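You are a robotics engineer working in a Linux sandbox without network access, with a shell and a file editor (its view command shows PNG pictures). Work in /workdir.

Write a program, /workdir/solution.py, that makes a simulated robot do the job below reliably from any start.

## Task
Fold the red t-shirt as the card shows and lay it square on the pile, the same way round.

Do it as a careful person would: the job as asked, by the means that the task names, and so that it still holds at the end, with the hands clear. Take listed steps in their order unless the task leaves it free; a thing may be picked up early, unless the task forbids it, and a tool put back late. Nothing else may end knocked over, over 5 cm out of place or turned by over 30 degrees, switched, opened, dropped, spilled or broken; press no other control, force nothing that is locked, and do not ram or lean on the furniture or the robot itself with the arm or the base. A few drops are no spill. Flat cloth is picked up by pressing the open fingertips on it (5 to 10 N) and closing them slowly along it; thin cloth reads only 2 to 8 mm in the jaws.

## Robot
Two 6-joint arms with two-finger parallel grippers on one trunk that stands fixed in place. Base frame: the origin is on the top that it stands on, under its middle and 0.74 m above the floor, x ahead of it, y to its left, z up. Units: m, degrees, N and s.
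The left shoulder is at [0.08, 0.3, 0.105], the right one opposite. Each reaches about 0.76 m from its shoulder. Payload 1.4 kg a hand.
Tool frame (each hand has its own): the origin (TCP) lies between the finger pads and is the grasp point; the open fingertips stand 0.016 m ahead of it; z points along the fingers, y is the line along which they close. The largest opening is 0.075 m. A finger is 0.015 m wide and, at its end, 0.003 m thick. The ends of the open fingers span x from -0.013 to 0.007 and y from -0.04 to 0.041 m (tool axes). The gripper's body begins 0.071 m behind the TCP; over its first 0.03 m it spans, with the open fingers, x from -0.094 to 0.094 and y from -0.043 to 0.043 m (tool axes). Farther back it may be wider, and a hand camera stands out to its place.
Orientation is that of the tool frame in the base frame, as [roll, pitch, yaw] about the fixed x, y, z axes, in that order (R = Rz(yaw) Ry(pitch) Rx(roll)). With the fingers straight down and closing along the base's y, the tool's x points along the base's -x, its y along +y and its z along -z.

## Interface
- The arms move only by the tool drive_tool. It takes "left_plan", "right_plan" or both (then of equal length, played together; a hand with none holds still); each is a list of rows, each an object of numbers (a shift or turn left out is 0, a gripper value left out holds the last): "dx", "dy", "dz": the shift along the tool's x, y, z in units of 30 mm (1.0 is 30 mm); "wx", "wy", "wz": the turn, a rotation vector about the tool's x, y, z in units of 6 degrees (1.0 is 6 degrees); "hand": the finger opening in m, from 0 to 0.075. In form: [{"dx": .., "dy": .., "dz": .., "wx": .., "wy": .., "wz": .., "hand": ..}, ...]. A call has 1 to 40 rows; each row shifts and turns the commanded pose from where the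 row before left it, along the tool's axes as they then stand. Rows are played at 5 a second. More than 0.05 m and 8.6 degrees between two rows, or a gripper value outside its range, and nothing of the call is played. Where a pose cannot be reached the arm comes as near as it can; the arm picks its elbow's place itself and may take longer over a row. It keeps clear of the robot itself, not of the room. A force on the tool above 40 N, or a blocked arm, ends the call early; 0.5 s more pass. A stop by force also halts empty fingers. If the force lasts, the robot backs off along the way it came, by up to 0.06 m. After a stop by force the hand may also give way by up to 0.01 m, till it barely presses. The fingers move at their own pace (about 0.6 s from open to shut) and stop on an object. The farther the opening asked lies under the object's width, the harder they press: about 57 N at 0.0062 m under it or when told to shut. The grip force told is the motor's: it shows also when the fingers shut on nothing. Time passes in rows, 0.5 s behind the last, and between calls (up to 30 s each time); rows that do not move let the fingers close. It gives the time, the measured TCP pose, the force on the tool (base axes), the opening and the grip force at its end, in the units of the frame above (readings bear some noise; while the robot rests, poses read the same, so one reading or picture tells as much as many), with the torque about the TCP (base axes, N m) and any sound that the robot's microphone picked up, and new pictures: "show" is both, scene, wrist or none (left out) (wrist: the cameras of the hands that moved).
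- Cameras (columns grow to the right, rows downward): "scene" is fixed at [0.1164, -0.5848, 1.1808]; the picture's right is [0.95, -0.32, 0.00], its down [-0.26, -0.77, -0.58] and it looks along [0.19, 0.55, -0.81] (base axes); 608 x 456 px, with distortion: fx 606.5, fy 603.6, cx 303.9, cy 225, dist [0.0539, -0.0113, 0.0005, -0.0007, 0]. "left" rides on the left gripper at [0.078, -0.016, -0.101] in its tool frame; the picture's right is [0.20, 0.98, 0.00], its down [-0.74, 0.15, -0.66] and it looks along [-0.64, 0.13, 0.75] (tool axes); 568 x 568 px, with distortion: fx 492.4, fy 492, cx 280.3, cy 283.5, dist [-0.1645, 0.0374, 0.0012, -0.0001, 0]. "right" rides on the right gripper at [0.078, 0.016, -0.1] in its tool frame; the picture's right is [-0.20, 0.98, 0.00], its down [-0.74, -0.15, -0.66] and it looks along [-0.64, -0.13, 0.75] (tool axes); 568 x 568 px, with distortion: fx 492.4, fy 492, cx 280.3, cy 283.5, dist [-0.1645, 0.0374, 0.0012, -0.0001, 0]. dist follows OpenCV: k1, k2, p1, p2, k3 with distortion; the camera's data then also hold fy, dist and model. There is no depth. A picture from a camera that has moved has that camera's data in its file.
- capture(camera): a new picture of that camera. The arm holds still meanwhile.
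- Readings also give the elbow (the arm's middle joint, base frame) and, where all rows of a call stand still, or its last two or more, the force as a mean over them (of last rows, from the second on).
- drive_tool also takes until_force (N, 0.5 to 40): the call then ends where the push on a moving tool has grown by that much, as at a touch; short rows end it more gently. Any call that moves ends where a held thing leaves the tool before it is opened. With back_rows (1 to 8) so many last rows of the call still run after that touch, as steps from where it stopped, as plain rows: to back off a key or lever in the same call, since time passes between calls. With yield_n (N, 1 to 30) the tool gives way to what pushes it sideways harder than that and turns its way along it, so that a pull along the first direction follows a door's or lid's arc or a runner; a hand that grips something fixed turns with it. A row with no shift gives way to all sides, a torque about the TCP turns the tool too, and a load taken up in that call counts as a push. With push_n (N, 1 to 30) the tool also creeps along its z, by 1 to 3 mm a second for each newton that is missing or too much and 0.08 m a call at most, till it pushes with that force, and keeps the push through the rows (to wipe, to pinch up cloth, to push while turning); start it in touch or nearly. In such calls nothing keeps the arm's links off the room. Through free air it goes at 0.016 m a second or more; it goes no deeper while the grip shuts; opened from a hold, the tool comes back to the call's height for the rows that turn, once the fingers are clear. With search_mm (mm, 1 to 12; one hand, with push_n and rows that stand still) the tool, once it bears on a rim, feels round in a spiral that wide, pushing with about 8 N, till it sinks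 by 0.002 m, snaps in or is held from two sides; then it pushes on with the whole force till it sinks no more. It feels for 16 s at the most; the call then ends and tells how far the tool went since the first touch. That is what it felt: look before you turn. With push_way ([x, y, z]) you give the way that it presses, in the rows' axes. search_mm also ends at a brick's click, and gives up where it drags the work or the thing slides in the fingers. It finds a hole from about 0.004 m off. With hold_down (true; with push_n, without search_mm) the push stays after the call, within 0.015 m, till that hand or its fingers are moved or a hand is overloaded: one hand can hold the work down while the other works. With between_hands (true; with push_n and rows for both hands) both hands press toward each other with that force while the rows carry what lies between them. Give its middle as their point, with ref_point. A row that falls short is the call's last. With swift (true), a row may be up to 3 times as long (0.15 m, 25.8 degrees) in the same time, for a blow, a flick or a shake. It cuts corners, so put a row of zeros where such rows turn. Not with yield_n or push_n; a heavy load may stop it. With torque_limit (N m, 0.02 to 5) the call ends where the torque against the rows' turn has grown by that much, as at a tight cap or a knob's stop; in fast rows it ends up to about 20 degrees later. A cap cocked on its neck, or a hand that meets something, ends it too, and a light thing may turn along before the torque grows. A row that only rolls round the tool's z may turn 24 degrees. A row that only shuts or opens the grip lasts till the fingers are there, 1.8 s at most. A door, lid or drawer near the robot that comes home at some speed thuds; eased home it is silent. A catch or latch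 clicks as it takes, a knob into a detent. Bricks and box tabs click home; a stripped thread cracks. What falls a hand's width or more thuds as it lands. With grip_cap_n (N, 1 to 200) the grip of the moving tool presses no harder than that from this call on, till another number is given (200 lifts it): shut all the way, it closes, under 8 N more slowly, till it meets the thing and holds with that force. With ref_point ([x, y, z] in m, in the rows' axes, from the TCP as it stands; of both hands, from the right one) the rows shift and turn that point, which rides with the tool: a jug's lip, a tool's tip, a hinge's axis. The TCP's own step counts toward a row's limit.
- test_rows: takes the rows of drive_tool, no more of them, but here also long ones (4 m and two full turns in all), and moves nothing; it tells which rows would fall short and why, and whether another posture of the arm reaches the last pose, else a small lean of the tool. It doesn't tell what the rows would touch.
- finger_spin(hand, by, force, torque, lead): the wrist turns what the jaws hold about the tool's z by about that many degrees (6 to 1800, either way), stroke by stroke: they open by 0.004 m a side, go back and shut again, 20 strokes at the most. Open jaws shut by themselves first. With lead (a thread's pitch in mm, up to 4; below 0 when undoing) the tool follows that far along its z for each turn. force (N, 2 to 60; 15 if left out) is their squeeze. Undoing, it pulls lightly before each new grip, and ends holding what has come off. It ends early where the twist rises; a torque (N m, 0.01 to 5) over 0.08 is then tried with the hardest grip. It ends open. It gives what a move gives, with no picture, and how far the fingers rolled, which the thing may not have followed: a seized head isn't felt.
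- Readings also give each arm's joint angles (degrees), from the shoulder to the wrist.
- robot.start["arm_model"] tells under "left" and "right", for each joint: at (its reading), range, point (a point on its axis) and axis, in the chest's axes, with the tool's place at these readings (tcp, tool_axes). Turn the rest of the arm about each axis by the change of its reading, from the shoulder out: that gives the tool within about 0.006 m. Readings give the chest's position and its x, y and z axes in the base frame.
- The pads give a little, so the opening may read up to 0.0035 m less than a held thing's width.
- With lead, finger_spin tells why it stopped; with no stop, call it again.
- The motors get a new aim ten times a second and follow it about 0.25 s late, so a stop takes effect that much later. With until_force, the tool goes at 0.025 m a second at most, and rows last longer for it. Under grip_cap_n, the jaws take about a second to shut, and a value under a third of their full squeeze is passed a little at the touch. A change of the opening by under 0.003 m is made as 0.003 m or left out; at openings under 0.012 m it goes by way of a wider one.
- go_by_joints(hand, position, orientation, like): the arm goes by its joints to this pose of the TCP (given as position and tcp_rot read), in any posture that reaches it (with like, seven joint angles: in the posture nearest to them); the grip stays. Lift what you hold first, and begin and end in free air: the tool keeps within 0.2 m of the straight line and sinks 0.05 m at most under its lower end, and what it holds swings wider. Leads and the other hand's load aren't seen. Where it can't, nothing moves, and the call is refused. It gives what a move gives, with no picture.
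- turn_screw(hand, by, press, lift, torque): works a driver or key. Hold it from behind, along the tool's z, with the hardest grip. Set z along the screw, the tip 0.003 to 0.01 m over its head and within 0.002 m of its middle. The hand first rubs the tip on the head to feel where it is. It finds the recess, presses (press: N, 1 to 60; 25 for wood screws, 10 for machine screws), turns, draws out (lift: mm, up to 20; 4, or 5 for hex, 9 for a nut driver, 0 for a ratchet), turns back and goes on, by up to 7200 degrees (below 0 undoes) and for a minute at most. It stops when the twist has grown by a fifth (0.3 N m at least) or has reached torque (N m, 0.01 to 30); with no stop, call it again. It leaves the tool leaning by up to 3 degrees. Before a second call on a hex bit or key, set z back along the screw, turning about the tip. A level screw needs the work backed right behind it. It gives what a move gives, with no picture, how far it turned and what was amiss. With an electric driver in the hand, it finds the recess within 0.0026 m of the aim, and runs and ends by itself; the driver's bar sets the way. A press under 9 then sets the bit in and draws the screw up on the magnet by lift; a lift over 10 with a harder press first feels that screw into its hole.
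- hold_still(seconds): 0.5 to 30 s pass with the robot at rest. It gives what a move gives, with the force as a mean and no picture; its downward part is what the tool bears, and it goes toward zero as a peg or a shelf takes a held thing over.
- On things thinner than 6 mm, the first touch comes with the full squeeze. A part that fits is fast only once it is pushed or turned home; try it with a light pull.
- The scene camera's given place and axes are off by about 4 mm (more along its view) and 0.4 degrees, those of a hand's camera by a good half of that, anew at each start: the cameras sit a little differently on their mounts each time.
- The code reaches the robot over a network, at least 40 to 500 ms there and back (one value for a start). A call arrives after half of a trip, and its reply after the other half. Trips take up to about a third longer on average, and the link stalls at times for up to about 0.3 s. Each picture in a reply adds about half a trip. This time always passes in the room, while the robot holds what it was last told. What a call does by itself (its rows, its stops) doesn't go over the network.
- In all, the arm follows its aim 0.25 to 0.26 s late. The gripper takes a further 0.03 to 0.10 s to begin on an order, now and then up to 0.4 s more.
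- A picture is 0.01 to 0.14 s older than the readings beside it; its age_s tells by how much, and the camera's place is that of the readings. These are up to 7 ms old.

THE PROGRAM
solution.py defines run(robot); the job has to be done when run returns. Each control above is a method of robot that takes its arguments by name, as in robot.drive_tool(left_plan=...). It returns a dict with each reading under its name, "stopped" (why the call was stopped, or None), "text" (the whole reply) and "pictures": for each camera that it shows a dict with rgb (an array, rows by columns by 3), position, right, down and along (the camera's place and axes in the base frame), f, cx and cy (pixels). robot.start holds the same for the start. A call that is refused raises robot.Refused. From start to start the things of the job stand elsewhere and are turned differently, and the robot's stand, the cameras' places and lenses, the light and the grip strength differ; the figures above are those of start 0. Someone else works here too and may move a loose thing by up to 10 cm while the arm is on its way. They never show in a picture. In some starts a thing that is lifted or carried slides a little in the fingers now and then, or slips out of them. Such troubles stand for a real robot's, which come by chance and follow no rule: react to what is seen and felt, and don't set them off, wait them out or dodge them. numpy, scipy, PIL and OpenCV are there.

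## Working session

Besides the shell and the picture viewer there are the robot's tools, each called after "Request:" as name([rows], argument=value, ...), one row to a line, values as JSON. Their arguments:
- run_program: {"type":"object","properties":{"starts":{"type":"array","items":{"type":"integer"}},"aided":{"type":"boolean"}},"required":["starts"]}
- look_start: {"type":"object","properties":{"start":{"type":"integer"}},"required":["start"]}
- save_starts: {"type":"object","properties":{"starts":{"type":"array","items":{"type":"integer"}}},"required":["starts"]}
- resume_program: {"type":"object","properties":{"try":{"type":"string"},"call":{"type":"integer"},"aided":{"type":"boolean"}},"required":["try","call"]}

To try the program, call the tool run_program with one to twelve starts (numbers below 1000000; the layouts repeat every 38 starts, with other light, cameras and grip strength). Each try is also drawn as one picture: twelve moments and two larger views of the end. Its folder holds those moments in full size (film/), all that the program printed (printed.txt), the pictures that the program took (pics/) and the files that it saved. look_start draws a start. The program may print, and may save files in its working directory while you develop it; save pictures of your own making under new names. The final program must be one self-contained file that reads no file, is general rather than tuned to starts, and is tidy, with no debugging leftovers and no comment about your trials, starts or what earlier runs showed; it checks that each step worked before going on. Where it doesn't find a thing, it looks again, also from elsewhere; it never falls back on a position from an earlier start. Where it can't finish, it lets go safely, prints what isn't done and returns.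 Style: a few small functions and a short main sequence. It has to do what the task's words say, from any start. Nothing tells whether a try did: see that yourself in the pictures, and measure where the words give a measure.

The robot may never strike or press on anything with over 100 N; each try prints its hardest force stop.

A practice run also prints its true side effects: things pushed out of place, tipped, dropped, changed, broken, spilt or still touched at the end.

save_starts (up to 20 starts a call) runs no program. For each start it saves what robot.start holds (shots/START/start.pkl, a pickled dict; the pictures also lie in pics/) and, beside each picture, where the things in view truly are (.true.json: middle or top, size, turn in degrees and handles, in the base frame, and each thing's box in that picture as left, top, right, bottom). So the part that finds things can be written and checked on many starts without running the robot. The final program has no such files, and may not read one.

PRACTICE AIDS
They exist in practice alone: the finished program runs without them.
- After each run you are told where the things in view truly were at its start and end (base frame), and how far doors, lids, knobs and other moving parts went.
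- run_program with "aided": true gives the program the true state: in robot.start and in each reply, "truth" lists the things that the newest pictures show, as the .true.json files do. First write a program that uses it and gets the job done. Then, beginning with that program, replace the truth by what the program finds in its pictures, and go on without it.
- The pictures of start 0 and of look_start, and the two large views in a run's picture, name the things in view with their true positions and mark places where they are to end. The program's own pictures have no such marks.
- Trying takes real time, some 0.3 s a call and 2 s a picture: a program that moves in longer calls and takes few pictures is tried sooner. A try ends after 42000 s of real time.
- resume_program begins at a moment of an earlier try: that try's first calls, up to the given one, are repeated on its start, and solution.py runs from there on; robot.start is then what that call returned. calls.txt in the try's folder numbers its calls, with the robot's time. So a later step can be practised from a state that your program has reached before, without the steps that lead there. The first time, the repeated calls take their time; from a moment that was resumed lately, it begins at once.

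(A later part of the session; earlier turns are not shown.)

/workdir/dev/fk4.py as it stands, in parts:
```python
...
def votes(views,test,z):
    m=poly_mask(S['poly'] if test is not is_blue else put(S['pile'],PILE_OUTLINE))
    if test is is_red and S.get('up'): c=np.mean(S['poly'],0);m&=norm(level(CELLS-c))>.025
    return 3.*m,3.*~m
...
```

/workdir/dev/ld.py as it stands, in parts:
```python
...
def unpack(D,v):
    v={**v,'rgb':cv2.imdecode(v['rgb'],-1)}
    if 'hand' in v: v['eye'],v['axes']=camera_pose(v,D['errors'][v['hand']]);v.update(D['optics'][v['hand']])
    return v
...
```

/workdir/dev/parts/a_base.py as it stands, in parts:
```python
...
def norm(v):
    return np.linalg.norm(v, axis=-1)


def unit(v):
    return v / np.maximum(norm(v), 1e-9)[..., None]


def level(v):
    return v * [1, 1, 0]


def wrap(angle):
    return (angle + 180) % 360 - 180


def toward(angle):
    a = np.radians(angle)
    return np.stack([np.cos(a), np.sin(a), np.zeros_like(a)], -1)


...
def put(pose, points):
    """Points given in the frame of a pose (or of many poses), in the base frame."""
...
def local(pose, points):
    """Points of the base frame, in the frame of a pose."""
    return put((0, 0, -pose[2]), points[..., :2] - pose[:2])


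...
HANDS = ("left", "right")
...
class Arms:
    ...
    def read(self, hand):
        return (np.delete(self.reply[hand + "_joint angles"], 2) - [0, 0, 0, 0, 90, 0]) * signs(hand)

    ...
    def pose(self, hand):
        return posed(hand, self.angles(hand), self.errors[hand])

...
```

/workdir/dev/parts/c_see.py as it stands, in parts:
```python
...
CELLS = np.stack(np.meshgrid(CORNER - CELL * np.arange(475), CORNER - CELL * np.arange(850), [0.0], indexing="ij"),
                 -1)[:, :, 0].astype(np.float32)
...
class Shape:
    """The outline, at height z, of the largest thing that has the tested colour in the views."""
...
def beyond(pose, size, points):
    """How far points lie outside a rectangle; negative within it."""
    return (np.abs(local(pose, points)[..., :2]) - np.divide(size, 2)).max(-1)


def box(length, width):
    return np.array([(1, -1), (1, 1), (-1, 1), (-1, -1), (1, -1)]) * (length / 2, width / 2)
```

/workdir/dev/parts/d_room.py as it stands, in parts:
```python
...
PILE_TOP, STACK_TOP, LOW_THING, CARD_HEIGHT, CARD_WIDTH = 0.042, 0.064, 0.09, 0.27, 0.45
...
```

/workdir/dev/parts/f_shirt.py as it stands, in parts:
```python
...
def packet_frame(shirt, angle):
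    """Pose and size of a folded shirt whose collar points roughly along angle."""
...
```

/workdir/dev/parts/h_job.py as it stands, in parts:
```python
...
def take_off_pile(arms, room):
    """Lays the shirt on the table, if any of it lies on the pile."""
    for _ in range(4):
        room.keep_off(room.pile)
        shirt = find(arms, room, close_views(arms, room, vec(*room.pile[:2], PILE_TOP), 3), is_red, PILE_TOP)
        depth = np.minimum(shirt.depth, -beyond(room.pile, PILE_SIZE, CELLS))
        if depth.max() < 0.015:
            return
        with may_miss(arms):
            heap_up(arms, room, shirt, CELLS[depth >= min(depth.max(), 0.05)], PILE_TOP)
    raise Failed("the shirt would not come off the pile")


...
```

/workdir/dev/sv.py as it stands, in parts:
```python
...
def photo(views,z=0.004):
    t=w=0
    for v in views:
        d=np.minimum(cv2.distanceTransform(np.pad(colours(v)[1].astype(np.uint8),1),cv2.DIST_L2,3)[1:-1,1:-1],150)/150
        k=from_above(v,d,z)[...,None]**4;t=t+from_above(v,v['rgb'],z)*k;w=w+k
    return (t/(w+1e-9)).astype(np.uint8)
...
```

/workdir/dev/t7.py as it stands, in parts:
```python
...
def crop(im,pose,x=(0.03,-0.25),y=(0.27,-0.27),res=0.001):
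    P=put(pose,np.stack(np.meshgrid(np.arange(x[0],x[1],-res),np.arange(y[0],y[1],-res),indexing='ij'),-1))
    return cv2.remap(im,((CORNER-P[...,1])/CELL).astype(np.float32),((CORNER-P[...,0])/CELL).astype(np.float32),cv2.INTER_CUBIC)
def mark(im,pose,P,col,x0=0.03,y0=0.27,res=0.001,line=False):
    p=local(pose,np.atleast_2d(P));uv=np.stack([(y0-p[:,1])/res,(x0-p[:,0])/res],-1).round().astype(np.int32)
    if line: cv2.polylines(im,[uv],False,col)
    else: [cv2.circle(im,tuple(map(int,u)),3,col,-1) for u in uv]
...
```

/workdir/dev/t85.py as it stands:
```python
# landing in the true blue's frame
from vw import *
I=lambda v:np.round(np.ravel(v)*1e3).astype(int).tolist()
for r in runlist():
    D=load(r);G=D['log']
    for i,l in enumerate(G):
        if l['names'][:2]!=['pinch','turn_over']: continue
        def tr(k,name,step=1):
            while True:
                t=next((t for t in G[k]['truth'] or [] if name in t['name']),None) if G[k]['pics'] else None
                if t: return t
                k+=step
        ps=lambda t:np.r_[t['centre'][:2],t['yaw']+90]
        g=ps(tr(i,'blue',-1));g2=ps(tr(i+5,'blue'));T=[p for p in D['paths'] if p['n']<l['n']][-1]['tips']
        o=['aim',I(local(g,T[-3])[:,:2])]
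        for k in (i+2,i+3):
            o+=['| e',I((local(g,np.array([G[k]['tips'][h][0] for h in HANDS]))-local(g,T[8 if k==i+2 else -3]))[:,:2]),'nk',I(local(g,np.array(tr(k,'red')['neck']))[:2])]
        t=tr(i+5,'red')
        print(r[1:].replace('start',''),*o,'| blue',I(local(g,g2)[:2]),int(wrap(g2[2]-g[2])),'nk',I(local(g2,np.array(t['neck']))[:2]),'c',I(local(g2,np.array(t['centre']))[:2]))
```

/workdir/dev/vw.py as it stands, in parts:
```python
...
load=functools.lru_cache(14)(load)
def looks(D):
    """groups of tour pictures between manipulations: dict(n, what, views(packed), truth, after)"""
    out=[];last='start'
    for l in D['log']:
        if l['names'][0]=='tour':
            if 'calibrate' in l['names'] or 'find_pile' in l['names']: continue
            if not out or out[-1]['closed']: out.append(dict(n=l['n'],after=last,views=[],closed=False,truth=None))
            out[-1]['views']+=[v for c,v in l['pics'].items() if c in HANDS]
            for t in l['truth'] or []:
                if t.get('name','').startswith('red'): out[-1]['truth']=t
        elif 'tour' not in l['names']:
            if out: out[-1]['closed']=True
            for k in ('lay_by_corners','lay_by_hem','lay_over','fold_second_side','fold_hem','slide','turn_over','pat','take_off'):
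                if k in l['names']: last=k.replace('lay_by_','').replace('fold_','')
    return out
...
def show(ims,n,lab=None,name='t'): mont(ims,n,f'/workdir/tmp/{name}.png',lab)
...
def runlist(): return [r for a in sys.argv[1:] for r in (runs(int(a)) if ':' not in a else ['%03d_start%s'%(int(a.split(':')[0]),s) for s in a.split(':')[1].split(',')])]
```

```bash
cd /workdir/dev; python t85.py 47 48 | cut -c1-200; grep -n -A1 "^FLIP_LAY" old1/parts_047/f_shirt.py old1/parts_048/f_shirt.py; python t82.py 48; cat t82.py
```

```text
47_266 aim [-70, -67, -72, 69] | e [-2, 2, -4, -3] nk [132, -25] | e [4, 4, -2, -7] nk [108, -17] | blue [-4, 0] 0 nk [113, -18] c [-13, -7]
47_268 aim [-76, -73, -77, 63] | e [0, 5, -3, -4] nk [124, 10] | e [3, 3, 2, -5] nk [97, -3] | blue [-9, 0] 1 nk [108, -6] c [-16, -2]
47_269 aim [-69, -72, -72, 64] | e [-1, 6, -6, -4] nk [128, 0] | e [1, 7, 1, -5] nk [104, -19] | blue [-2, 0] 0 nk [107, -21] c [-13, -2]
47_270 aim [-71, -68, -73, 68] | e [-1, 8, -4, -2] nk [125, 20] | e [1, 6, -1, -6] nk [103, 18] | blue [-8, 0] 1 nk [112, 15] c [-14, 4]
47_271 aim [-62, -59, -60, 77] | e [-5, 8, -9, -7] nk [133, 21] | e [2, 4, -1, -7] nk [101, 31] | blue [-4, 0] 0 nk [105, 29] c [-13, -6]
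47_272 aim [-70, -79, -69, 57] | e [-1, 3, -8, -6] nk [125, -15] | e [1, -1, -3, -4] nk [93, -23] | blue [-4, -1] 0 nk [97, -23] c [-28, -8]
47_273 aim [-72, -65, -70, 71] | e [-1, 4, -3, -5] nk [120, -35] | e [-1, 3, 2, -5] nk [92, -36] | blue [-4, 0] 0 nk [96, -36] c [-26, -6]
47_274 aim [-64, -67, -67, 69] | e [-2, 5, 0, -3] nk [125, -31] | e [2, 3, 1, -5] nk [98, -41] | blue [-4, -1] 1 nk [102, -43] c [-21, 5]
47_275 aim [-71, -66, -74, 70] | e [0, 7, -1, -5] nk [123, -4] | e [3, 5, 2, -5] nk [83, -18] | blue [-7, -2] -1 nk [94, -15] c [-15, 1]
47_276 aim [-69, -62, -68, 74] | e [1, 2, -3, -3] nk [118, 3] | e [1, 3, -2, -8] nk [98, 23] | blue [-9, 1] 2 nk [110, 18] c [-20, 12]
47_276 aim [-70, -61, -68, 75] | e [-3, -1, -8, -9] nk [132, -13] | e [4, 1, -9, -12] nk [107, 4] | blue [-11, 1] 2 nk [119, -2] c [-8, -2]
47_277 aim [-67, 64, -65, -72] | e [1, 0, 6, 2] nk [145, -10] | e [7, -4, 9, 6] nk [121, 10] | blue [-1, -1] 1 nk [123, 8] c [7, -2]
48_278 aim [-66, -68, -66, 68] | e [-1, 2, -5, -1] nk [112, 6] | e [0, 1, -1, -4] nk [83, 27] | blue [-1, 1] 0 nk [85, 25] c [-34, 17]
48_279 aim [-81, -64, -80, 72] | e [-1, 1, -3, -4] nk [119, -14] | e [0, 1, 0, -6] nk [109, -1] | blue [-12, 0] 3 nk [120, -10] c [-23, 5]
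48_280 aim [-73, -75, -75, 61] | e [-3, 0, -3, -5] nk [80, 7] | e [-1, 0, 2, -9] nk [73, 11] | blue [0, 0] 0 nk [73, 11] c [-47, 9]
48_282 aim [-62, -69, -62, 67] | e [-1, 1, 1, -2] nk [126, -25] | e [3, 3, 1, -4] nk [104, -15] | blue [-8, 0] 1 nk [113, -17] c [-18, 5]
48_283 aim [-62, -71, -63, 65] | e [-3, 0, -2, -3] nk [97, -7] | e [0, 0, 2, -5] nk [77, 6] | blue [-6, 1] 2 nk [83, 2] c [-23, 11]
48_284 aim [-79, -72, -81, 64] | e [-1, 2, -3, 0] nk [118, 37] | e [1, 1, 0, -4] nk [102, 60] | blue [-3, 1] 0 nk [106, 59] c [-36, 20]
48_284 aim [-77, -73, -79, 63] | e [-1, 3, -6, -4] nk [124, 43] | e [0, 2, -3, -5] nk [102, 66] | blue [-13, 0] 1 nk [115, 63] c [-18, 15]
48_285 aim [-62, -68, -62, 68] | e [-4, -1, -1, -3] nk [116, 3] | e [-4, -1, 2, -6] nk [91, 8] | blue [0, 0] 0 nk [91, 8] c [-34, 7]
48_286 aim [-70, -69, -71, 67] | e [1, 3, -2, -1] nk [124, 8] | e [3, 3, 1, -5] nk [93, 11] | blue [-1, 1] 1 nk [95, 8] c [-28, 13]
48_287 aim [-69, -65, -71, 71] | e [0, 2, -2, -4] nk [117, 7] | e [2, 3, -1, -5] nk [91, 28] | blue [-7, 1] 1 nk [99, 24] c [-27, 10]
48_288 aim [-69, -66, -69, 70] | e [3, -2, -1, -1] nk [124, 6] | e [3, -2, 0, -4] nk [112, 24] | blue [-8, 1] 2 nk [120, 17] c [-20, 13]
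48_289 aim [-70, -64, -69, 72] | e [1, 2, -3, -3] nk [125, -7] | e [0, 3, 1, -3] nk [108, -5] | blue [-11, 0] 1 nk [119, -7] c [-14, 2]
old1/parts_047/f_shirt.py:112:FLIP_LAY = np.array([[(x, y, z + PILE_TOP) for y in (-FLIP_GRIP, FLIP_GRIP)] for x, z in (
old1/parts_047/f_shirt.py-113-    (0.145, 0.22), (0.118, 0.18), (0.083, 0.145), (0.028, 0.09), (-0.027, 0.036), (-0.069, 0.017))])
--
old1/parts_048/f_shirt.py:118:FLIP_LAY = np.array([[(x, y, z + PILE_TOP) for y in (-FLIP_GRIP, FLIP_GRIP)] for x, z in (
old1/parts_048/f_shirt.py-119-    (0.146, 0.22), (0.119, 0.18), (0.084, 0.145), (0.029, 0.09), (-0.026, 0.038), (-0.068, 0.02))])
048_start278 size [225. 187.] out 9 collar 0/-4 bound 24 true 20 ang 8 e square on the pile
048_start279 size [245. 175.] out 3 collar 8/-4 bound 29 true 24 ang -5 the pile is not neat
048_start282 size [231. 184.] out 7 collar 19/-14 bound 16 true 12 ang 0 ok
048_start283 size [214. 209.] out 11 collar 2/-1 bound 32 true 18 ang 5 the pile is not neat
048_start285 size [233. 195.] out 9 collar 5/1 bound 24 true 19 ang 3 e square on the pile
048_start286 size [226. 176.] out 4 collar 14/-8 bound 16 true 16 ang 3 ok
048_start287 size [226. 190.] out 8 collar 8/12 bound 16 true 15 ang 1 ok
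048_start288 size [238. 182.] out 8 collar 0/4 bound 22 true 14 ang 0 e square on the pile
048_start289 size [235. 204.] out 9 collar 17/-17 bound 28 true 14 ang 2 the pile is not neat
from vw import *
for r in runlist():
    D=load(r)
    for c in checks(D):
        V=[unpack(D,v) for l in c for v in l['pics'].values()];n=c[0]['n']
        tr=lambda name:next(t for l in sorted(D['log'],key=lambda l:abs(l['n']-n-4)) if l['pics'] for t in l['truth'] or [] if name in t['name'])
        sh=Shape(V,is_red,STACK_TOP,9);g=np.r_[tr('blue')['centre'][:2],tr('blue')['yaw']+90];both=Shape(V,lambda v:is_red(v)|is_blue(v),STACK_TOP,9)
        try: pose,size=packet_frame(sh,g[2])
        except Failed: print(r,'failed');continue
        try: check_neat(sh,g,.02);v='ok'
        except Failed as e: v=str(e)[-20:]
        print(r,'size',(size*1e3).round(),'out %d collar %d/%d bound %d true %d ang %d'%(beyond(pose,size,sh.rim).max()*1e3,collar_offset(Shape(V,is_red,PILE_TOP,1),pose)*1e3,local(pose,np.array(tr('red')['neck']))[1]*1e3,1e3*(np.abs(both.extent(pose)) - np.divide(PILE_FACE, 2) + np.abs(size - PILE_SIZE) / 2).max(),1e3*np.abs(np.abs(sh.extent(g))-np.divide(PILE_SIZE,2)).max(),wrap(pose-g)[2]),v)
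```

```bash
cd /workdir/dev; cat > t94.py <<'E'
# find_stack looks: photo + blue cells
from vw import *
ims=[];lab=[]
for r in runlist():
    D=load(r);G=D['log'];n0=[l['n'] for l in G if 'turn_over' in l['names']][-1];cur=[];sets=[]
    for l in G:
        if l['n']<=n0: continue
        if l['names'][:2]==['tour','close_views']: cur.append(l)
        elif cur and l['names'][:2]!=['park','tour']: sets.append(cur);cur=[]
    if cur: sets.append(cur)
    for c in sets:
        V=[unpack(D,v) for l in c for k,v in l['pics'].items() if k in HANDS];n=c[0]['n']
        tr=lambda name:next(t for l in sorted(G,key=lambda l:abs(l['n']-n-1)) if l['pics'] for t in l['truth'] or [] if name in t['name'])
        g=np.r_[tr('blue')['centre'][:2],tr('blue')['yaw']+90];sh=Shape(V,is_red,PILE_TOP+.012,.1)
        try: pose,size=packet_frame(sh,g[2])
        except Failed: print(r,n,'no frame');continue
        blue,other=votes(V,is_blue,PILE_TOP-.005);B=CELLS[(blue>1.5)&(other<.5)];b=beyond(pose,size,B) if len(B) else np.zeros(1)
        print(r[1:].replace('start',''),n,(size*1e3).round(),'rel',(local(g,pose)[:2]*1e3).round(),int(wrap(pose[2]-g[2])),'blue >10,15,20,25:',[int((b>x).sum()) for x in (.01,.015,.02,.025)])
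        half=.16;im=crop(photo(V,PILE_TOP),g,(half,-half),(half*.88,-half*.88),.001);m=lambda P,c,**k:mark(im,g,P,c,half,half*.88,.001,**k)
        m(put(pose,box(*size)),(255,255,255),line=True);m(put(g,box(.22,.18)),(0,255,255),line=True);ims.append(im);lab.append(r[-3:]+' %d'%n)
show(ims[:24],6,lab[:24])
E
python t94.py 49:296,290,298,301,299
```

```text
49_296 276 [217. 165.] rel [-13.  -8.] -3 blue >10,15,20,25: [135, 42, 0, 0]
49_296 320 [215. 162.] rel [-11.  -7.] -6 blue >10,15,20,25: [173, 85, 18, 0]
49_296 334 [217. 163.] rel [-11. -10.] -7 blue >10,15,20,25: [233, 144, 60, 14]
49_290 241 [209. 169.] rel [-12.   8.] 0 blue >10,15,20,25: [75, 14, 0, 0]
49_290 285 [205. 170.] rel [-10.   9.] 0 blue >10,15,20,25: [75, 13, 0, 0]
49_290 299 [202. 161.] rel [-11.   0.] -1 blue >10,15,20,25: [64, 12, 0, 0]
49_290 313 [201. 162.] rel [-10.  -0.] 0 blue >10,15,20,25: [113, 25, 2, 0]
49_298 262 [221. 178.] rel [-28.   0.] 1 blue >10,15,20,25: [0, 0, 0, 0]
49_298 296 [216. 180.] rel [-25.   1.] 1 blue >10,15,20,25: [0, 0, 0, 0]
49_298 311 [220. 172.] rel [-24.  -5.] 1 blue >10,15,20,25: [0, 0, 0, 0]
49_298 327 [214. 170.] rel [-17. -10.] 0 blue >10,15,20,25: [0, 0, 0, 0]
49_298 343 [210. 170.] rel [-12.  -9.] 0 blue >10,15,20,25: [9, 0, 0, 0]
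49_298 356 [212. 170.] rel [-15.  -9.] 0 blue >10,15,20,25: [3, 0, 0, 0]
49_301 354 [211. 180.] rel [-13.   4.] 0 blue >10,15,20,25: [60, 14, 0, 0]
49_301 410 [215. 179.] rel [-12.   3.] 0 blue >10,15,20,25: [28, 3, 0, 0]
49_301 428 [217. 175.] rel [-10.  -0.] 0 blue >10,15,20,25: [24, 3, 0, 0]
49_301 444 [218. 174.] rel [-11.   1.] 0 blue >10,15,20,25: [29, 4, 0, 0]
49_301 458 [217. 174.] rel [-10.  -2.] 0 blue >10,15,20,25: [12, 1, 0, 0]
49_301 474 [219. 175.] rel [-10.  -2.] 0 blue >10,15,20,25: [27, 1, 0, 0]
49_299 277 [207. 170.] rel [-34.  10.] 1 blue >10,15,20,25: [718, 498, 302, 137]
```

View /workdir/tmp/t.png

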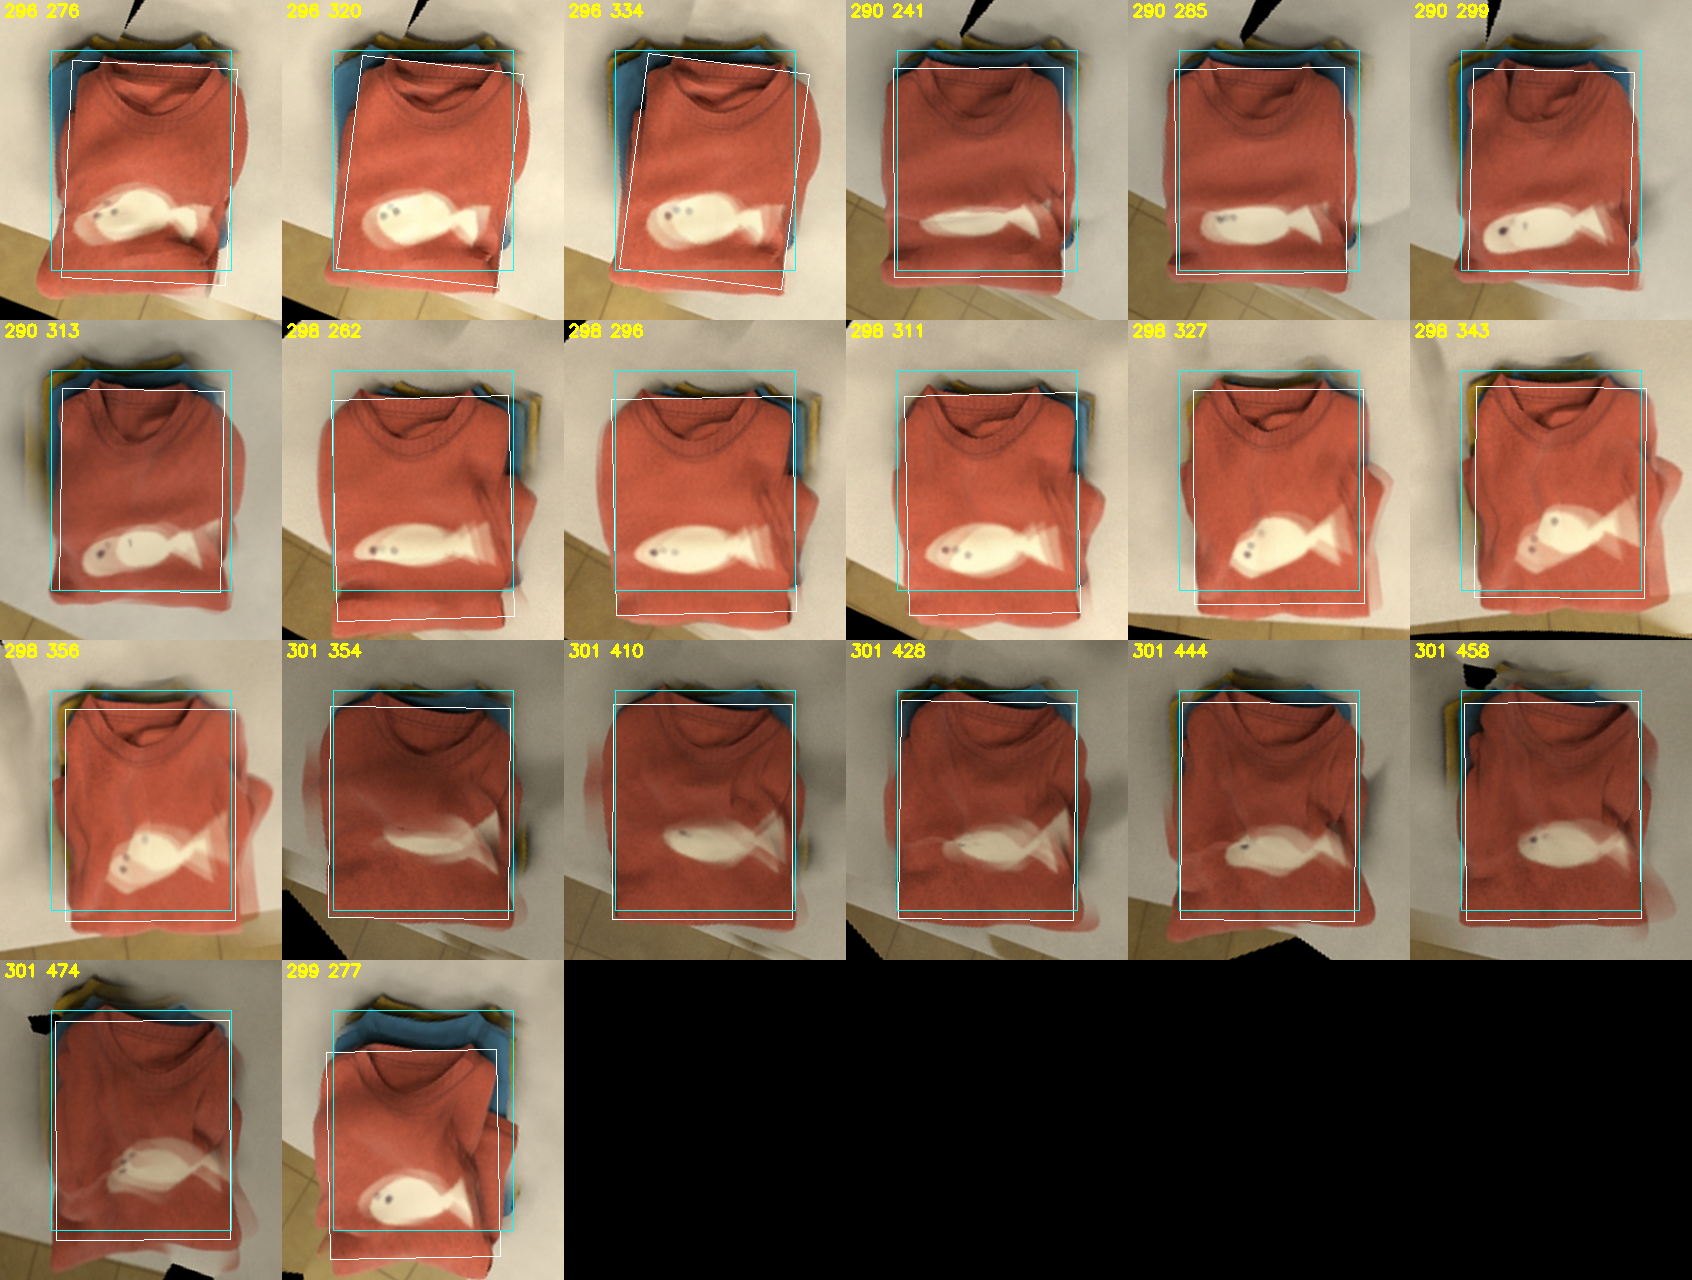

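```bash
cd /workdir/dev; cat > t95.py <<'E'
from vw import *
import re,ast
for r in runlist():
    L=open(f'/workdir/runs/{r}/notes.txt').read().split('\n');pile=None
    for i,l in enumerate(L):
        if 'pile_frame<turn_over' in l: pile=np.array(ast.literal_eval(l.split(' ',5)[5]));stage=0
        if pile is not None and 'let_go<turn_over' in l: stage=1
        if pile is not None and 'packet_frame<find_packet' in l and 'FAILED' not in l:
            a=[np.array(ast.literal_eval(x)) for x in re.findall(r'\[.*?\]',l)]
            if stage==0: before=a[1]
            else: print(r,'before',(before*1e3).round(),'after',(a[1]*1e3).round(),'rel',(local(pile,a[0])[:2]*1e3).round(),round(wrap(a[0][2]-pile[2])),'pile',pile.round(2));pile=None
E
python t95.py 47 48 49
```

```text
047_start266 before [206. 184.] after [233. 186.] rel [-4. -8.] -5 pile [  0.41   0.2  155.48]
047_start268 before [209. 172.] after [217. 173.] rel [-7. -6.] -2 pile [  0.39   0.22 146.52]
047_start269 before [206. 175.] after [220. 173.] rel [-1. -8.] -4 pile [  0.39   0.25 154.04]
047_start270 before [212. 176.] after [224. 169.] rel [-3.  2.] 2 pile [  0.48   0.22 155.85]
047_start271 before [211. 177.] after [219. 189.] rel [-2. -8.] 3 pile [  0.38   0.28 142.47]
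047_start272 before [199. 177.] after [229. 171.] rel [-19. -13.] -1 pile [  0.43   0.17 125.27]
047_start273 before [204. 170.] after [223. 180.] rel [-13.  -9.] -6 pile [  0.46   0.17 142.32]
047_start274 before [209. 184.] after [215. 169.] rel [-7. -2.] -1 pile [  0.46   0.18 145.19]
047_start275 before [208. 185.] after [204. 173.] rel [-11.  -4.] -5 pile [  0.42   0.21 142.  ]
047_start276 before [205. 187.] after [219. 190.] rel [-10.  10.] 13 pile [  0.41   0.17 152.73]
047_start276 before [210. 183.] after [232. 177.] rel [-8. -3.] 3 pile [  0.4    0.16 141.16]
047_start277 before [218. 186.] after [198. 175.] rel [ 8. -5.] -1 pile [ 0.27 -0.13  5.91]
048_start278 before [205. 181.] after [220. 180.] rel [-22.  15.] 6 pile [4.5000e-01 1.5000e-01 1.7304e+02]
048_start279 before [210. 179.] after [247. 168.] rel [-12.   3.] -3 pile [4.0000e-01 1.6000e-01 1.6137e+02]
048_start280 before [212. 169.] after [212. 174.] rel [-30.  10.] 0 pile [4.2000e-01 1.6000e-01 1.6474e+02]
048_start282 before [210. 182.] after [230. 182.] rel [-8. -1.] 2 pile [ 3.6000e-01  1.5000e-01 -1.7612e+02]
048_start283 before [205. 183.] after [205. 201.] rel [-18.   1.] 7 pile [  0.4    0.17 155.43]
048_start284 before [228. 179.] after [248. 177.] rel [-19.  20.] 12 pile [4.300e-01 1.600e-01 1.716e+02]
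048_start284 before [219. 185.] after [245. 173.] rel [-13.  16.] 11 pile [4.2000e-01 1.6000e-01 1.6256e+02]
048_start285 before [203. 169.] after [225. 191.] rel [-19.   3.] 0 pile [  0.43   0.17 169.99]
048_start286 before [205. 179.] after [216. 173.] rel [-12.  12.] 5 pile [  0.42   0.18 166.23]
048_start287 before [212. 182.] after [225. 186.] rel [-17.   8.] -2 pile [4.5000e-01 1.4000e-01 1.5986e+02]
048_start288 before [217. 179.] after [242. 177.] rel [-10.  13.] 2 pile [4.400e-01 1.400e-01 1.648e+02]
048_start289 before [212. 179.] after [230. 199.] rel [-5.  1.] 3 pile [4.4000e-01 1.4000e-01 1.5451e+02]
049_start290 before [201. 176.] after [209. 170.] rel [-11.   5.] 0 pile [4.6000e-01 1.5000e-01 1.6314e+02]
049_start292 before [200. 171.] after [205. 177.] rel [13. -5.] 1 pile [ 0.26 -0.16 10.91]
049_start293 before [206. 186.] after [213. 170.] rel [-13.   9.] 4 pile [4.5000e-01 1.5000e-01 1.6906e+02]
049_start294 before [212. 190.] after [240. 189.] rel [ 4. -5.] 0 pile [  0.4    0.18 171.64]
049_start295 before [205. 172.] after [219. 183.] rel [-8.  5.] 2 pile [  0.32   0.22 154.38]
049_start296 before [203. 167.] after [217. 165.] rel [-18.  -8.] -2 pile [4.1000e-01 1.4000e-01 1.5492e+02]
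049_start297 before [205. 176.] after [205. 175.] rel [-14.   7.] 3 pile [4.1000e-01 1.4000e-01 1.6808e+02]
049_start298 before [214. 169.] after [222. 177.] rel [-8.  8.] 4 pile [4.5000e-01 1.5000e-01 1.6621e+02]
049_start299 before [210. 173.] after [207. 170.] rel [-27.  10.] 1 pile [  0.43   0.17 167.42]
049_start300 before [202. 197.] after [208. 192.] rel [-0. -5.] 0 pile [ 0.33 -0.1  93.14]
049_start301 before [200. 180.] after [210. 180.] rel [-22.   6.] -1 pile [4.3000e-01 1.4000e-01 1.5794e+02]
```

```bash
cd /workdir/dev; cat t29.py; python t29.py 49 4 291; grep -v "^#" ../runs/049_start291/notes.txt | tail -22 | cut -c1-200
```

```text
from vw import *
no=int(sys.argv[1]);ims=[];lab=[];n=int(sys.argv[2])
for a in sys.argv[3:]:
    s=int(a.split(':')[0]);D=load(f'{no:03d}_start{s}');Ls=looks(D)
    ks=list(map(int,a.split(':')[1].split(','))) if ':' in a else range(1,len(Ls))
    for i in ks:
        ims.append(sheet(D,Ls[i],box_=(.6,-.02,.44,-.3),scale=.72));lab.append('%d/%d %s'%(s,i,Ls[i]['after'][:8]))
show(ims,n,lab)
    shows_print<hem_frame False 0
    hem_corners<spread_out [[0.385, -0.142, 0.0], [0.484, 0.152, 0.0]]
    path pinch [0, 2, 0, 1, 1, 1, 0, 0, 0, 0, 2, 2, 2, 0] spins [165, 0] cpu 60 rss 737
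    strayed<press_on 0.0
    tighten<hang_and_lay 0.297
    fit<hem_frame [0.13, -0.017, 29.324] 0.089
    shows_print<hem_frame False 0
    flat_frame<spread_out [0.493, 0.187, 29.324] -0.417
    path pinch [0, 1, 0, 1, 1, 0, 0, 0, 0, 0, 1, 2, 0] spins [15, -15] cpu 61 rss 737
    strayed<press_on 0.0020000000949949026
    tighten<hang_and_lay 0.367
    shows_print<turn_flat_shirt False 0
    fit<half_frame [0.31, 0.35, 75.072] 0.33
    fit<half_frame [0.316, 0.363, 74.592] 0.072
    fit<half_frame [0.356, 0.325, 66.472] 0.102
    half_frame<fold_sides side 1 off 0.034 even True [0.148, 0.145, 0.141, 0.138, 0.136, 0.136, 0.138]
    path pinch [0, 0, 0, 1, 0, 0, 0, 0, 0, 1, 1, 3, 0] spins [15, 0] cpu 63 rss 737
    strayed<press_on 0.012000000104308128
    tighten<hang_and_lay 0.344
    fit<half_frame [0.322, 0.344, 76.063] 0.639
    half_frame<fold_sides FAILED the first side is not folded in straight
=== FAILED the first side is not folded in straight
```

View /workdir/tmp/t.png

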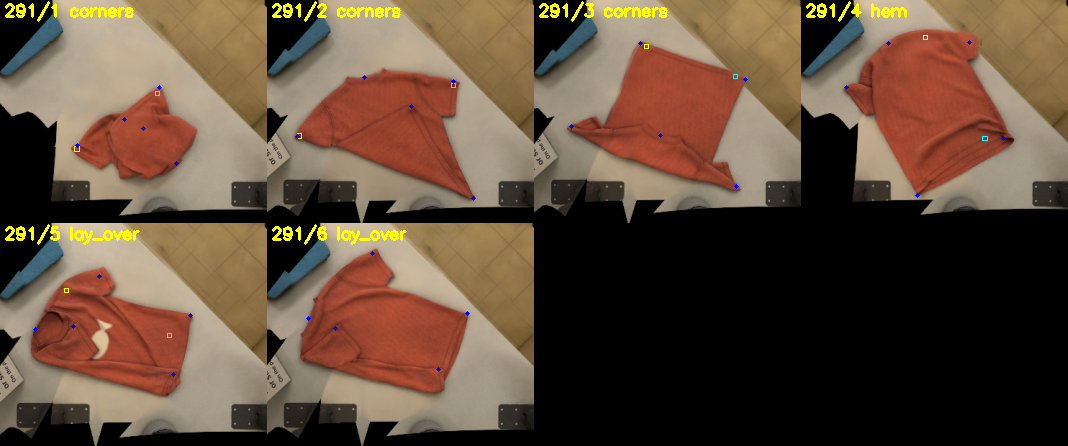

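```bash
cd /workdir/dev; cat > t96.py <<'E'
from vw import *
I=lambda v:np.round(np.ravel(v)).astype(int).tolist()
R=[]
for r in runlist():
    D=load(r);G=D['log']
    for i,l in enumerate(G):
        if l['names'][:2]!=['pinch','turn_over']: continue
        def tr(k,name,step=1):
            while True:
                t=next((t for t in G[k]['truth'] or [] if name in t['name']),None) if G[k]['pics'] else None
                if t: return t
                k+=step
        ps=lambda t:np.r_[t['centre'][:2],t['yaw']+90]
        g=ps(tr(i,'blue',-1));t=tr(i+5,'red');t0=tr(i-1,'red',-1);th=tr(i+1,'red')
        ln=[np.degrees(np.arcsin([G[k]['tips'][h][1][:,2]@toward(g[2]) for h in HANDS])) for k in (i+2,i+3)]
        d0=unit(level(np.subtract(t0['neck'],t0['centre'])));l0=np.degrees(np.arcsin([G[i]['tips'][h][1][:,2]@d0 for h in HANDS]))
        hang=np.mean([G[i+1]['tips'][h][0][2] for h in HANDS])-th['neck'][2];hc=np.mean([G[i+1]['tips'][h][0][2] for h in HANDS])-th['centre'][2]
        c=local(g,np.array(t['centre']))[:2]*1e3;nk=local(g,np.array(t['neck']))[:2]*1e3;z=np.mean([G[i+2]['tips'][h][0][2] for h in HANDS])
        print(r[1:].replace('start',''),I(g[2]),'lean0',I(l0),'mid',I(ln[0]),'end',I(ln[1]),'hang',I([hang*1e3,hc*1e3]),'z',I(z*1e3),I(tr(i+2,'red')['top_z']*1e3),'c',I(c),'nk',I(nk));R.append([l0.mean(),ln[0].mean(),ln[1].mean(),hang*1e3,hc*1e3,c[0],nk[0]])
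    load.cache_clear()
R=np.array(R);print(np.corrcoef(R.T)[-2:].round(2))
for y in (-2,-1):
    A=np.c_[R[:,[1,3]]-[0,200],np.ones(len(R))];k=np.linalg.lstsq(A,R[:,y],rcond=None)[0];print(k.round(2),R[:,y].std().round(1),(R[:,y]-A@k).std().round(1))
E
python t96.py 47 48 49
```

```text
47_266 [155] lean0 [-1, 3] mid [-15, 10] end [0, 22] hang [189, 63] z [182] [216] c [-18, -7] nk [109, -18]
47_268 [146] lean0 [2, 0] mid [-20, 18] end [-6, 31] hang [182, 55] z [182] [219] c [-25, -2] nk [98, -5]
47_269 [153] lean0 [1, 0] mid [-13, 12] end [0, 24] hang [178, 56] z [183] [222] c [-16, -2] nk [105, -21]
47_270 [155] lean0 [4, -7] mid [-20, 5] end [-8, 17] hang [191, 61] z [183] [220] c [-21, 3] nk [104, 16]
47_271 [143] lean0 [-4, -1] mid [-25, 23] end [0, 35] hang [183, 58] z [178] [216] c [-17, -6] nk [101, 29]
47_272 [126] lean0 [5, 3] mid [-20, 28] end [-20, 40] hang [179, 52] z [184] [223] c [-32, -9] nk [93, -23]
47_273 [143] lean0 [-1, 2] mid [-20, 14] end [-13, 27] hang [175, 52] z [180] [220] c [-29, -6] nk [92, -36]
47_274 [144] lean0 [3, 4] mid [-20, 14] end [-7, 27] hang [189, 56] z [181] [219] c [-26, 3] nk [99, -42]
47_275 [141] lean0 [5, 2] mid [-20, 19] end [-13, 32] hang [171, 56] z [183] [219] c [-23, 0] nk [86, -19]
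47_276 [153] lean0 [0, -3] mid [-19, 10] end [-3, 25] hang [199, 60] z [183] [224] c [-30, 12] nk [100, 23]
47_276 [142] lean0 [-2, -2] mid [-20, 17] end [-11, 31] hang [191, 61] z [181] [223] c [-19, -1] nk [108, 3]
47_277 [5] lean0 [-6, 2] mid [11, 20] end [14, 21] hang [203, 76] z [186] [217] c [6, -3] nk [121, 9]
48_278 [173] lean0 [3, -5] mid [-22, -9] end [-23, -17] hang [185, 59] z [184] [222] c [-35, 18] nk [83, 26]
48_279 [162] lean0 [3, 4] mid [-17, 3] end [-16, -7] hang [201, 58] z [185] [226] c [-35, 4] nk [108, -4]
48_280 [164] lean0 [4, -10] mid [-24, 0] end [-24, -10] hang [182, 51] z [184] [222] c [-47, 9] nk [73, 11]
48_282 [184] lean0 [3, 1] mid [-3, -17] end [-7, -23] hang [197, 63] z [185] [219] c [-26, 4] nk [105, -15]
48_283 [155] lean0 [4, -4] mid [-18, 9] end [-18, -1] hang [181, 59] z [182] [215] c [-29, 11] nk [77, 6]
48_284 [171] lean0 [5, -12] mid [-23, -6] end [-23, -15] hang [203, 57] z [187] [225] c [-39, 20] nk [103, 60]
48_284 [162] lean0 [12, -15] mid [-26, 2] end [-25, -8] hang [208, 66] z [182] [221] c [-31, 15] nk [101, 65]
48_285 [170] lean0 [1, -6] mid [-16, -5] end [-17, -14] hang [190, 59] z [186] [224] c [-34, 7] nk [91, 8]
48_286 [166] lean0 [1, -7] mid [-25, 0] end [-17, -9] hang [195, 58] z [182] [222] c [-29, 13] nk [93, 10]
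48_287 [159] lean0 [8, -8] mid [-26, 2] end [-26, -8] hang [193, 58] z [183] [220] c [-34, 11] nk [92, 27]
48_288 [165] lean0 [6, -6] mid [-23, -2] end [-23, -12] hang [208, 61] z [183] [225] c [-28, 13] nk [112, 23]
48_289 [155] lean0 [-3, -6] mid [-26, 5] end [-26, -5] hang [196, 65] z [183] [212] c [-25, 2] nk [108, -5]
49_290 [163] lean0 [6, -6] mid [-25, -1] end [-24, -10] hang [174, 51] z [183] [222] c [-30, 5] nk [88, 10]
49_292 [10] lean0 [5, -8] mid [16, 14] end [6, -1] hang [179, 69] z [184] [220] c [5, -5] nk [111, -15]
49_293 [168] lean0 [5, -8] mid [-23, -5] end [-24, -13] hang [180, 55] z [185] [224] c [-30, 9] nk [89, 30]
49_294 [171] lean0 [4, 10] mid [-15, -3] end [-16, -11] hang [203, 64] z [184] [221] c [-15, 4] nk [117, 5]
49_295 [153] lean0 [5, -6] mid [-17, 17] end [-2, 6] hang [185, 64] z [182] [214] c [-22, 9] nk [97, 8]
49_296 [156] lean0 [2, 6] mid [-35, -4] end [-34, -3] hang [183, 53] z [183] [223] c [-32, -3] nk [87, -21]
49_297 [167] lean0 [6, -3] mid [-15, 1] end [-15, -7] hang [177, 56] z [184] [219] c [-28, 12] nk [83, 17]
49_298 [166] lean0 [5, -7] mid [-24, -4] end [-23, -12] hang [188, 54] z [183] [226] c [-29, 13] nk [98, 18]
49_299 [167] lean0 [5, -5] mid [-24, -2] end [-24, -11] hang [176, 52] z [184] [221] c [-50, 15] nk [71, 8]
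49_300 [94] lean0 [-3, 3] mid [-34, 9] end [-40, -2] hang [186, 69] z [186] [215] c [-7, -4] nk [113, -17]
49_301 [158] lean0 [5, -4] mid [-26, 4] end [-26, -6] hang [181, 56] z [182] [216] c [-38, 6] nk [75, -1]
[[0.02 0.7  0.51 0.1  0.75 1.   0.73]
 [0.01 0.4  0.32 0.61 0.71 0.73 1.  ]]
[  1.07   0.21 -16.49] 11.5 8.0
[  0.78   0.85 112.31] 12.5 7.8
```

```bash
cd /workdir/dev; cat > t97.py <<'E'
from vw import *
I=lambda v:np.round(np.ravel(v)).astype(int).tolist()
for r in runlist():
    D=load(r);G=D['log'];N=open(f'/workdir/runs/{r}/notes.txt').read()
    if 'push_home' not in N: continue
    o=[]
    for c in ('blue','yellow'):
        T=[np.r_[t['centre'][:2],t['yaw']+90] for l in G if l['pics'] for t in l['truth'] or [] if c in t['name'] and 'shirt' in t['name']]
        o+=[c,I(norm((T[-1]-T[0])[:2])*1e3),I(local(T[0],T[-1])[:2]*1e3),I(wrap(T[-1][2]-T[0][2]))]
    print(r,int(r[-3:])%38,*o,N.count('press_on<bring<push_home')//2,[l for l in N.split('\n') if 'plan_push' in l][-1][19:])
    load.cache_clear()
E
python t97.py 47 48 49
```

```text
047_start268 2 blue [17] [-17, 2] [15] yellow [17] [-13, 11] [16] 3  [0.615, 0.387, 119.245] [0.603, 0.405, 106.496] None
047_start269 3 blue [15] [-12, 10] [9] yellow [22] [-8, 20] [12] 3  [0.573, 0.427, 124.244] [0.566, 0.445, 120.593] None
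047_start270 4 blue [5] [-3, 5] [-9] yellow [12] [1, 12] [-8] 2  [0.51, 0.288, 155.89] [0.544, 0.377, 170.296] [0.542, 0.379, 164.53]
047_start273 7 blue [13] [-12, 4] [11] yellow [30] [-9, 29] [12] 2  [0.64, 0.318, 136.602] [0.616, 0.331, 133.077] None
047_start274 8 blue [16] [-3, 15] [4] yellow [35] [-2, 35] [6] 1  [0.556, 0.269, 135.266] [0.551, 0.285, 134.903] None
047_start275 9 blue [14] [-14, 3] [14] yellow [33] [-12, 31] [14] 3  [0.641, 0.413, 139.0] [0.624, 0.429, 129.015] None
048_start282 16 blue [13] [-13, -1] [10] yellow [23] [-12, 20] [13] 3  [0.454, 0.411, 143.717] [0.438, 0.416, 135.291] None
048_start286 20 blue [15] [14, 7] [1] yellow [25] [12, 22] [3] 6  [0.547, 0.526, 166.031] [0.551, 0.541, 163.553] [0.55, 0.537, 165.671]
048_start287 21 blue [9] [8, 5] [5] yellow [25] [7, 24] [6] 4  [0.573, 0.351, 142.305] [0.621, 0.423, 139.767] [0.622, 0.419, 144.825]
049_start290 24 blue [23] [18, 15] [3] yellow [38] [15, 34] [3] 2  [0.506, 0.248, 154.424] [0.548, 0.368, 159.382] [0.547, 0.36, 165.224]
049_start292 26 blue [8] [-4, 7] [-3] yellow [20] [-2, 19] [1] 4  [0.236, -0.509, -21.211] [0.201, -0.588, -18.37] [0.205, -0.587, -21.211]
049_start293 27 blue [9] [8, 4] [2] yellow [16] [7, 15] [4] 3  [0.517, 0.31, 157.098] [0.547, 0.39, 156.585] [0.548, 0.388, 159.618]
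049_start295 29 blue [35] [-34, -11] [18] yellow [32] [-32, 3] [22] 3  [0.464, 0.395, 133.304] [0.44, 0.42, 115.687] None
049_start296 30 blue [99] [-38, 92] [21] yellow [113] [-43, 104] [23] 1  [0.432, 0.14, 148.958] [0.501, 0.315, 135.194] [0.475, 0.225, 157.598]
049_start297 31 blue [12] [10, -7] [24] yellow [21] [8, 20] [27] 2  [0.493, 0.236, 148.165] [0.483, 0.234, 123.064] None
049_start298 32 blue [14] [-10, -10] [-2] yellow [11] [-8, 7] [0] 4  [0.624, 0.346, 127.806] [0.606, 0.365, 131.535] None
049_start301 35 blue [14] [14, 3] [7] yellow [23] [13, 19] [7] 4  [0.573, 0.336, 149.505] [0.601, 0.403, 144.974] [0.608, 0.399, 151.665]
```

```bash
cd /workdir/dev; for s in 297 295; do grep -E "flip_places|pile_frame|plan_push|out_of_the|path bring|path pinch" ../runs/049_start$s/notes.txt | tail -22 | cut -c1-140; done; python t47.py 49 297 295
```

```text
    pile_frame<find_pile [0.398, 0.144, 168.391]
    flip_places<stack [0.25, -0.09, 7.5] [0.398, 0.124, 148.391]
    path bring [0, 0, 0, 0, 0, 0, 0, 0, 0, 0, 0, 0] spins [0] cpu 83 rss 773
    fit<pile_frame [0.399, 0.146, 167.621] 0.098
    fit<pile_frame [0.399, 0.146, 167.621] 0.098
    pile_frame<find_pile [0.399, 0.146, 167.621]
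    flip_places<stack [0.248, -0.092, 8.14] [0.379, 0.126, 147.621]
    fit<pile_frame [0.399, 0.145, 167.863] 0.106
    fit<pile_frame [0.399, 0.145, 167.783] 0.106
    pile_frame<find_pile [0.399, 0.145, 167.783]
    fit<pile_frame [0.399, 0.145, 167.75] 0.098
    fit<pile_frame [0.399, 0.145, 167.75] 0.097
    pile_frame<find_pile [0.399, 0.145, 167.75]
    fit<pile_frame [0.406, 0.143, 167.965] 0.243
    fit<pile_frame [0.406, 0.142, 168.085] 0.243
    pile_frame<turn_over [0.406, 0.142, 168.085]
    path pinch [0, 1, 5, 8, 7, 6, 12, 2, 2, 1, 9, 42, 9, 0] spins [195, 15] cpu 94 rss 773
    plan_push<bring [0.416, 0.133, 170.205] [0.483, 0.234, 123.064] [0.44, 0.128, 167.325]
    path bring [0, 0, 0, 0, 0, 0] spins [0] cpu 100 rss 773
    plan_push<bring [0.453, 0.128, 170.965] [0.483, 0.234, 123.064] [0.494, 0.241, 149.365]
    path bring [0, 0, 0, 0, 0, 0, 0, 0, 0] spins [0] cpu 102 rss 773
    plan_push<bring [0.493, 0.236, 148.165] [0.483, 0.234, 123.064] None
    path bring [0, 0, 0, 0, 0, 0, 0, 0, 0, 0, 0, 0] spins [180] cpu 64 rss 774
    fit<pile_frame [0.44, 0.42, 115.687] 0.081
    fit<pile_frame [0.44, 0.42, 115.687] 0.081
    pile_frame<find_pile [0.44, 0.42, 115.687]
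    path bring [0, 0, 0, 0, 0, 0, 0, 0, 0, 0, 0, 0] spins [180] cpu 68 rss 775
    fit<pile_frame [0.32, 0.226, 153.779] 0.108
    fit<pile_frame [0.32, 0.226, 153.779] 0.108
    pile_frame<find_pile [0.32, 0.226, 153.779]
    fit<pile_frame [0.32, 0.226, 153.686] 0.097
    fit<pile_frame [0.319, 0.227, 153.686] 0.097
    pile_frame<find_pile [0.319, 0.227, 153.686]
    fit<pile_frame [0.324, 0.225, 154.384] 0.227
    fit<pile_frame [0.324, 0.225, 154.384] 0.227
    pile_frame<turn_over [0.324, 0.225, 154.384]
    path pinch [1, 7, 7, 3, 5, 25, 57, 17, 12, 5, 10, 43, 9, 1] spins [195, 15] cpu 71 rss 775
    plan_push<bring [0.327, 0.217, 153.464] [0.44, 0.42, 115.687] [0.378, 0.312, 150.224]
    path bring [0, 0, 0, 0, 0, 0, 0, 0, 0] spins [180] cpu 78 rss 775
    plan_push<bring [0.376, 0.298, 147.184] [0.44, 0.42, 115.687] [0.407, 0.35, 150.784]
    path bring [0, 0, 0, 0, 0, 0, 0, 0, 0] spins [0] cpu 80 rss 775
    plan_push<bring [0.407, 0.339, 145.704] [0.44, 0.42, 115.687] [0.458, 0.406, 138.144]
    path bring [0, 0, 0, 0, 0, 0, 0, 0, 0] spins [0] cpu 82 rss 775
    plan_push<bring [0.464, 0.395, 133.304] [0.44, 0.42, 115.687] None
== 297
 #51 l tow  face 90 [-31, -10] [-201, -94] blue [-167, -77, -3] yel [-163, -75, -3] at [581, 393, 119] y-b [2, 11, -3]
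 #232 l tow  face -90 [-36, -2] [-315, -163] blue [-277, -123, 48] yel [-283, -119, 48] at [398, 151, 167] y-b [-5, 12, -3]
 #364 l push face -180 [-135, -12] [-81, -5] blue [37, 3, 1] yel [36, 3, 2] at [438, 145, 169] y-b [-6, 11, -2]
 #375 r push face -90 [-147, -12] [11, 8] blue [112, -22, -23] yel [99, -12, -21] at [481, 251, 146] y-b [-18, 0, 0]
== 295
 #205 l tow  face -90 [-43, 6] [-231, -147] blue [-191, -125, 38] yel [-201, -120, 39] at [329, 227, 153] y-b [-9, 10, -2]
 #298 l push face -90 [-142, 9] [-4, 10] blue [93, -8, -7] yel [85, -5, -5] at [384, 303, 147] y-b [-14, 5, -1]
 #314 l push face -90 [-141, 0] [-51, -4] blue [47, -4, 0] yel [41, -4, 1] at [413, 340, 147] y-b [-17, 0, 0]
 #328 l push face -90 [-137, 14] [-21, 19] blue [79, -20, -14] yel [85, -21, -13] at [473, 395, 133] y-b [-13, 5, 1]
```

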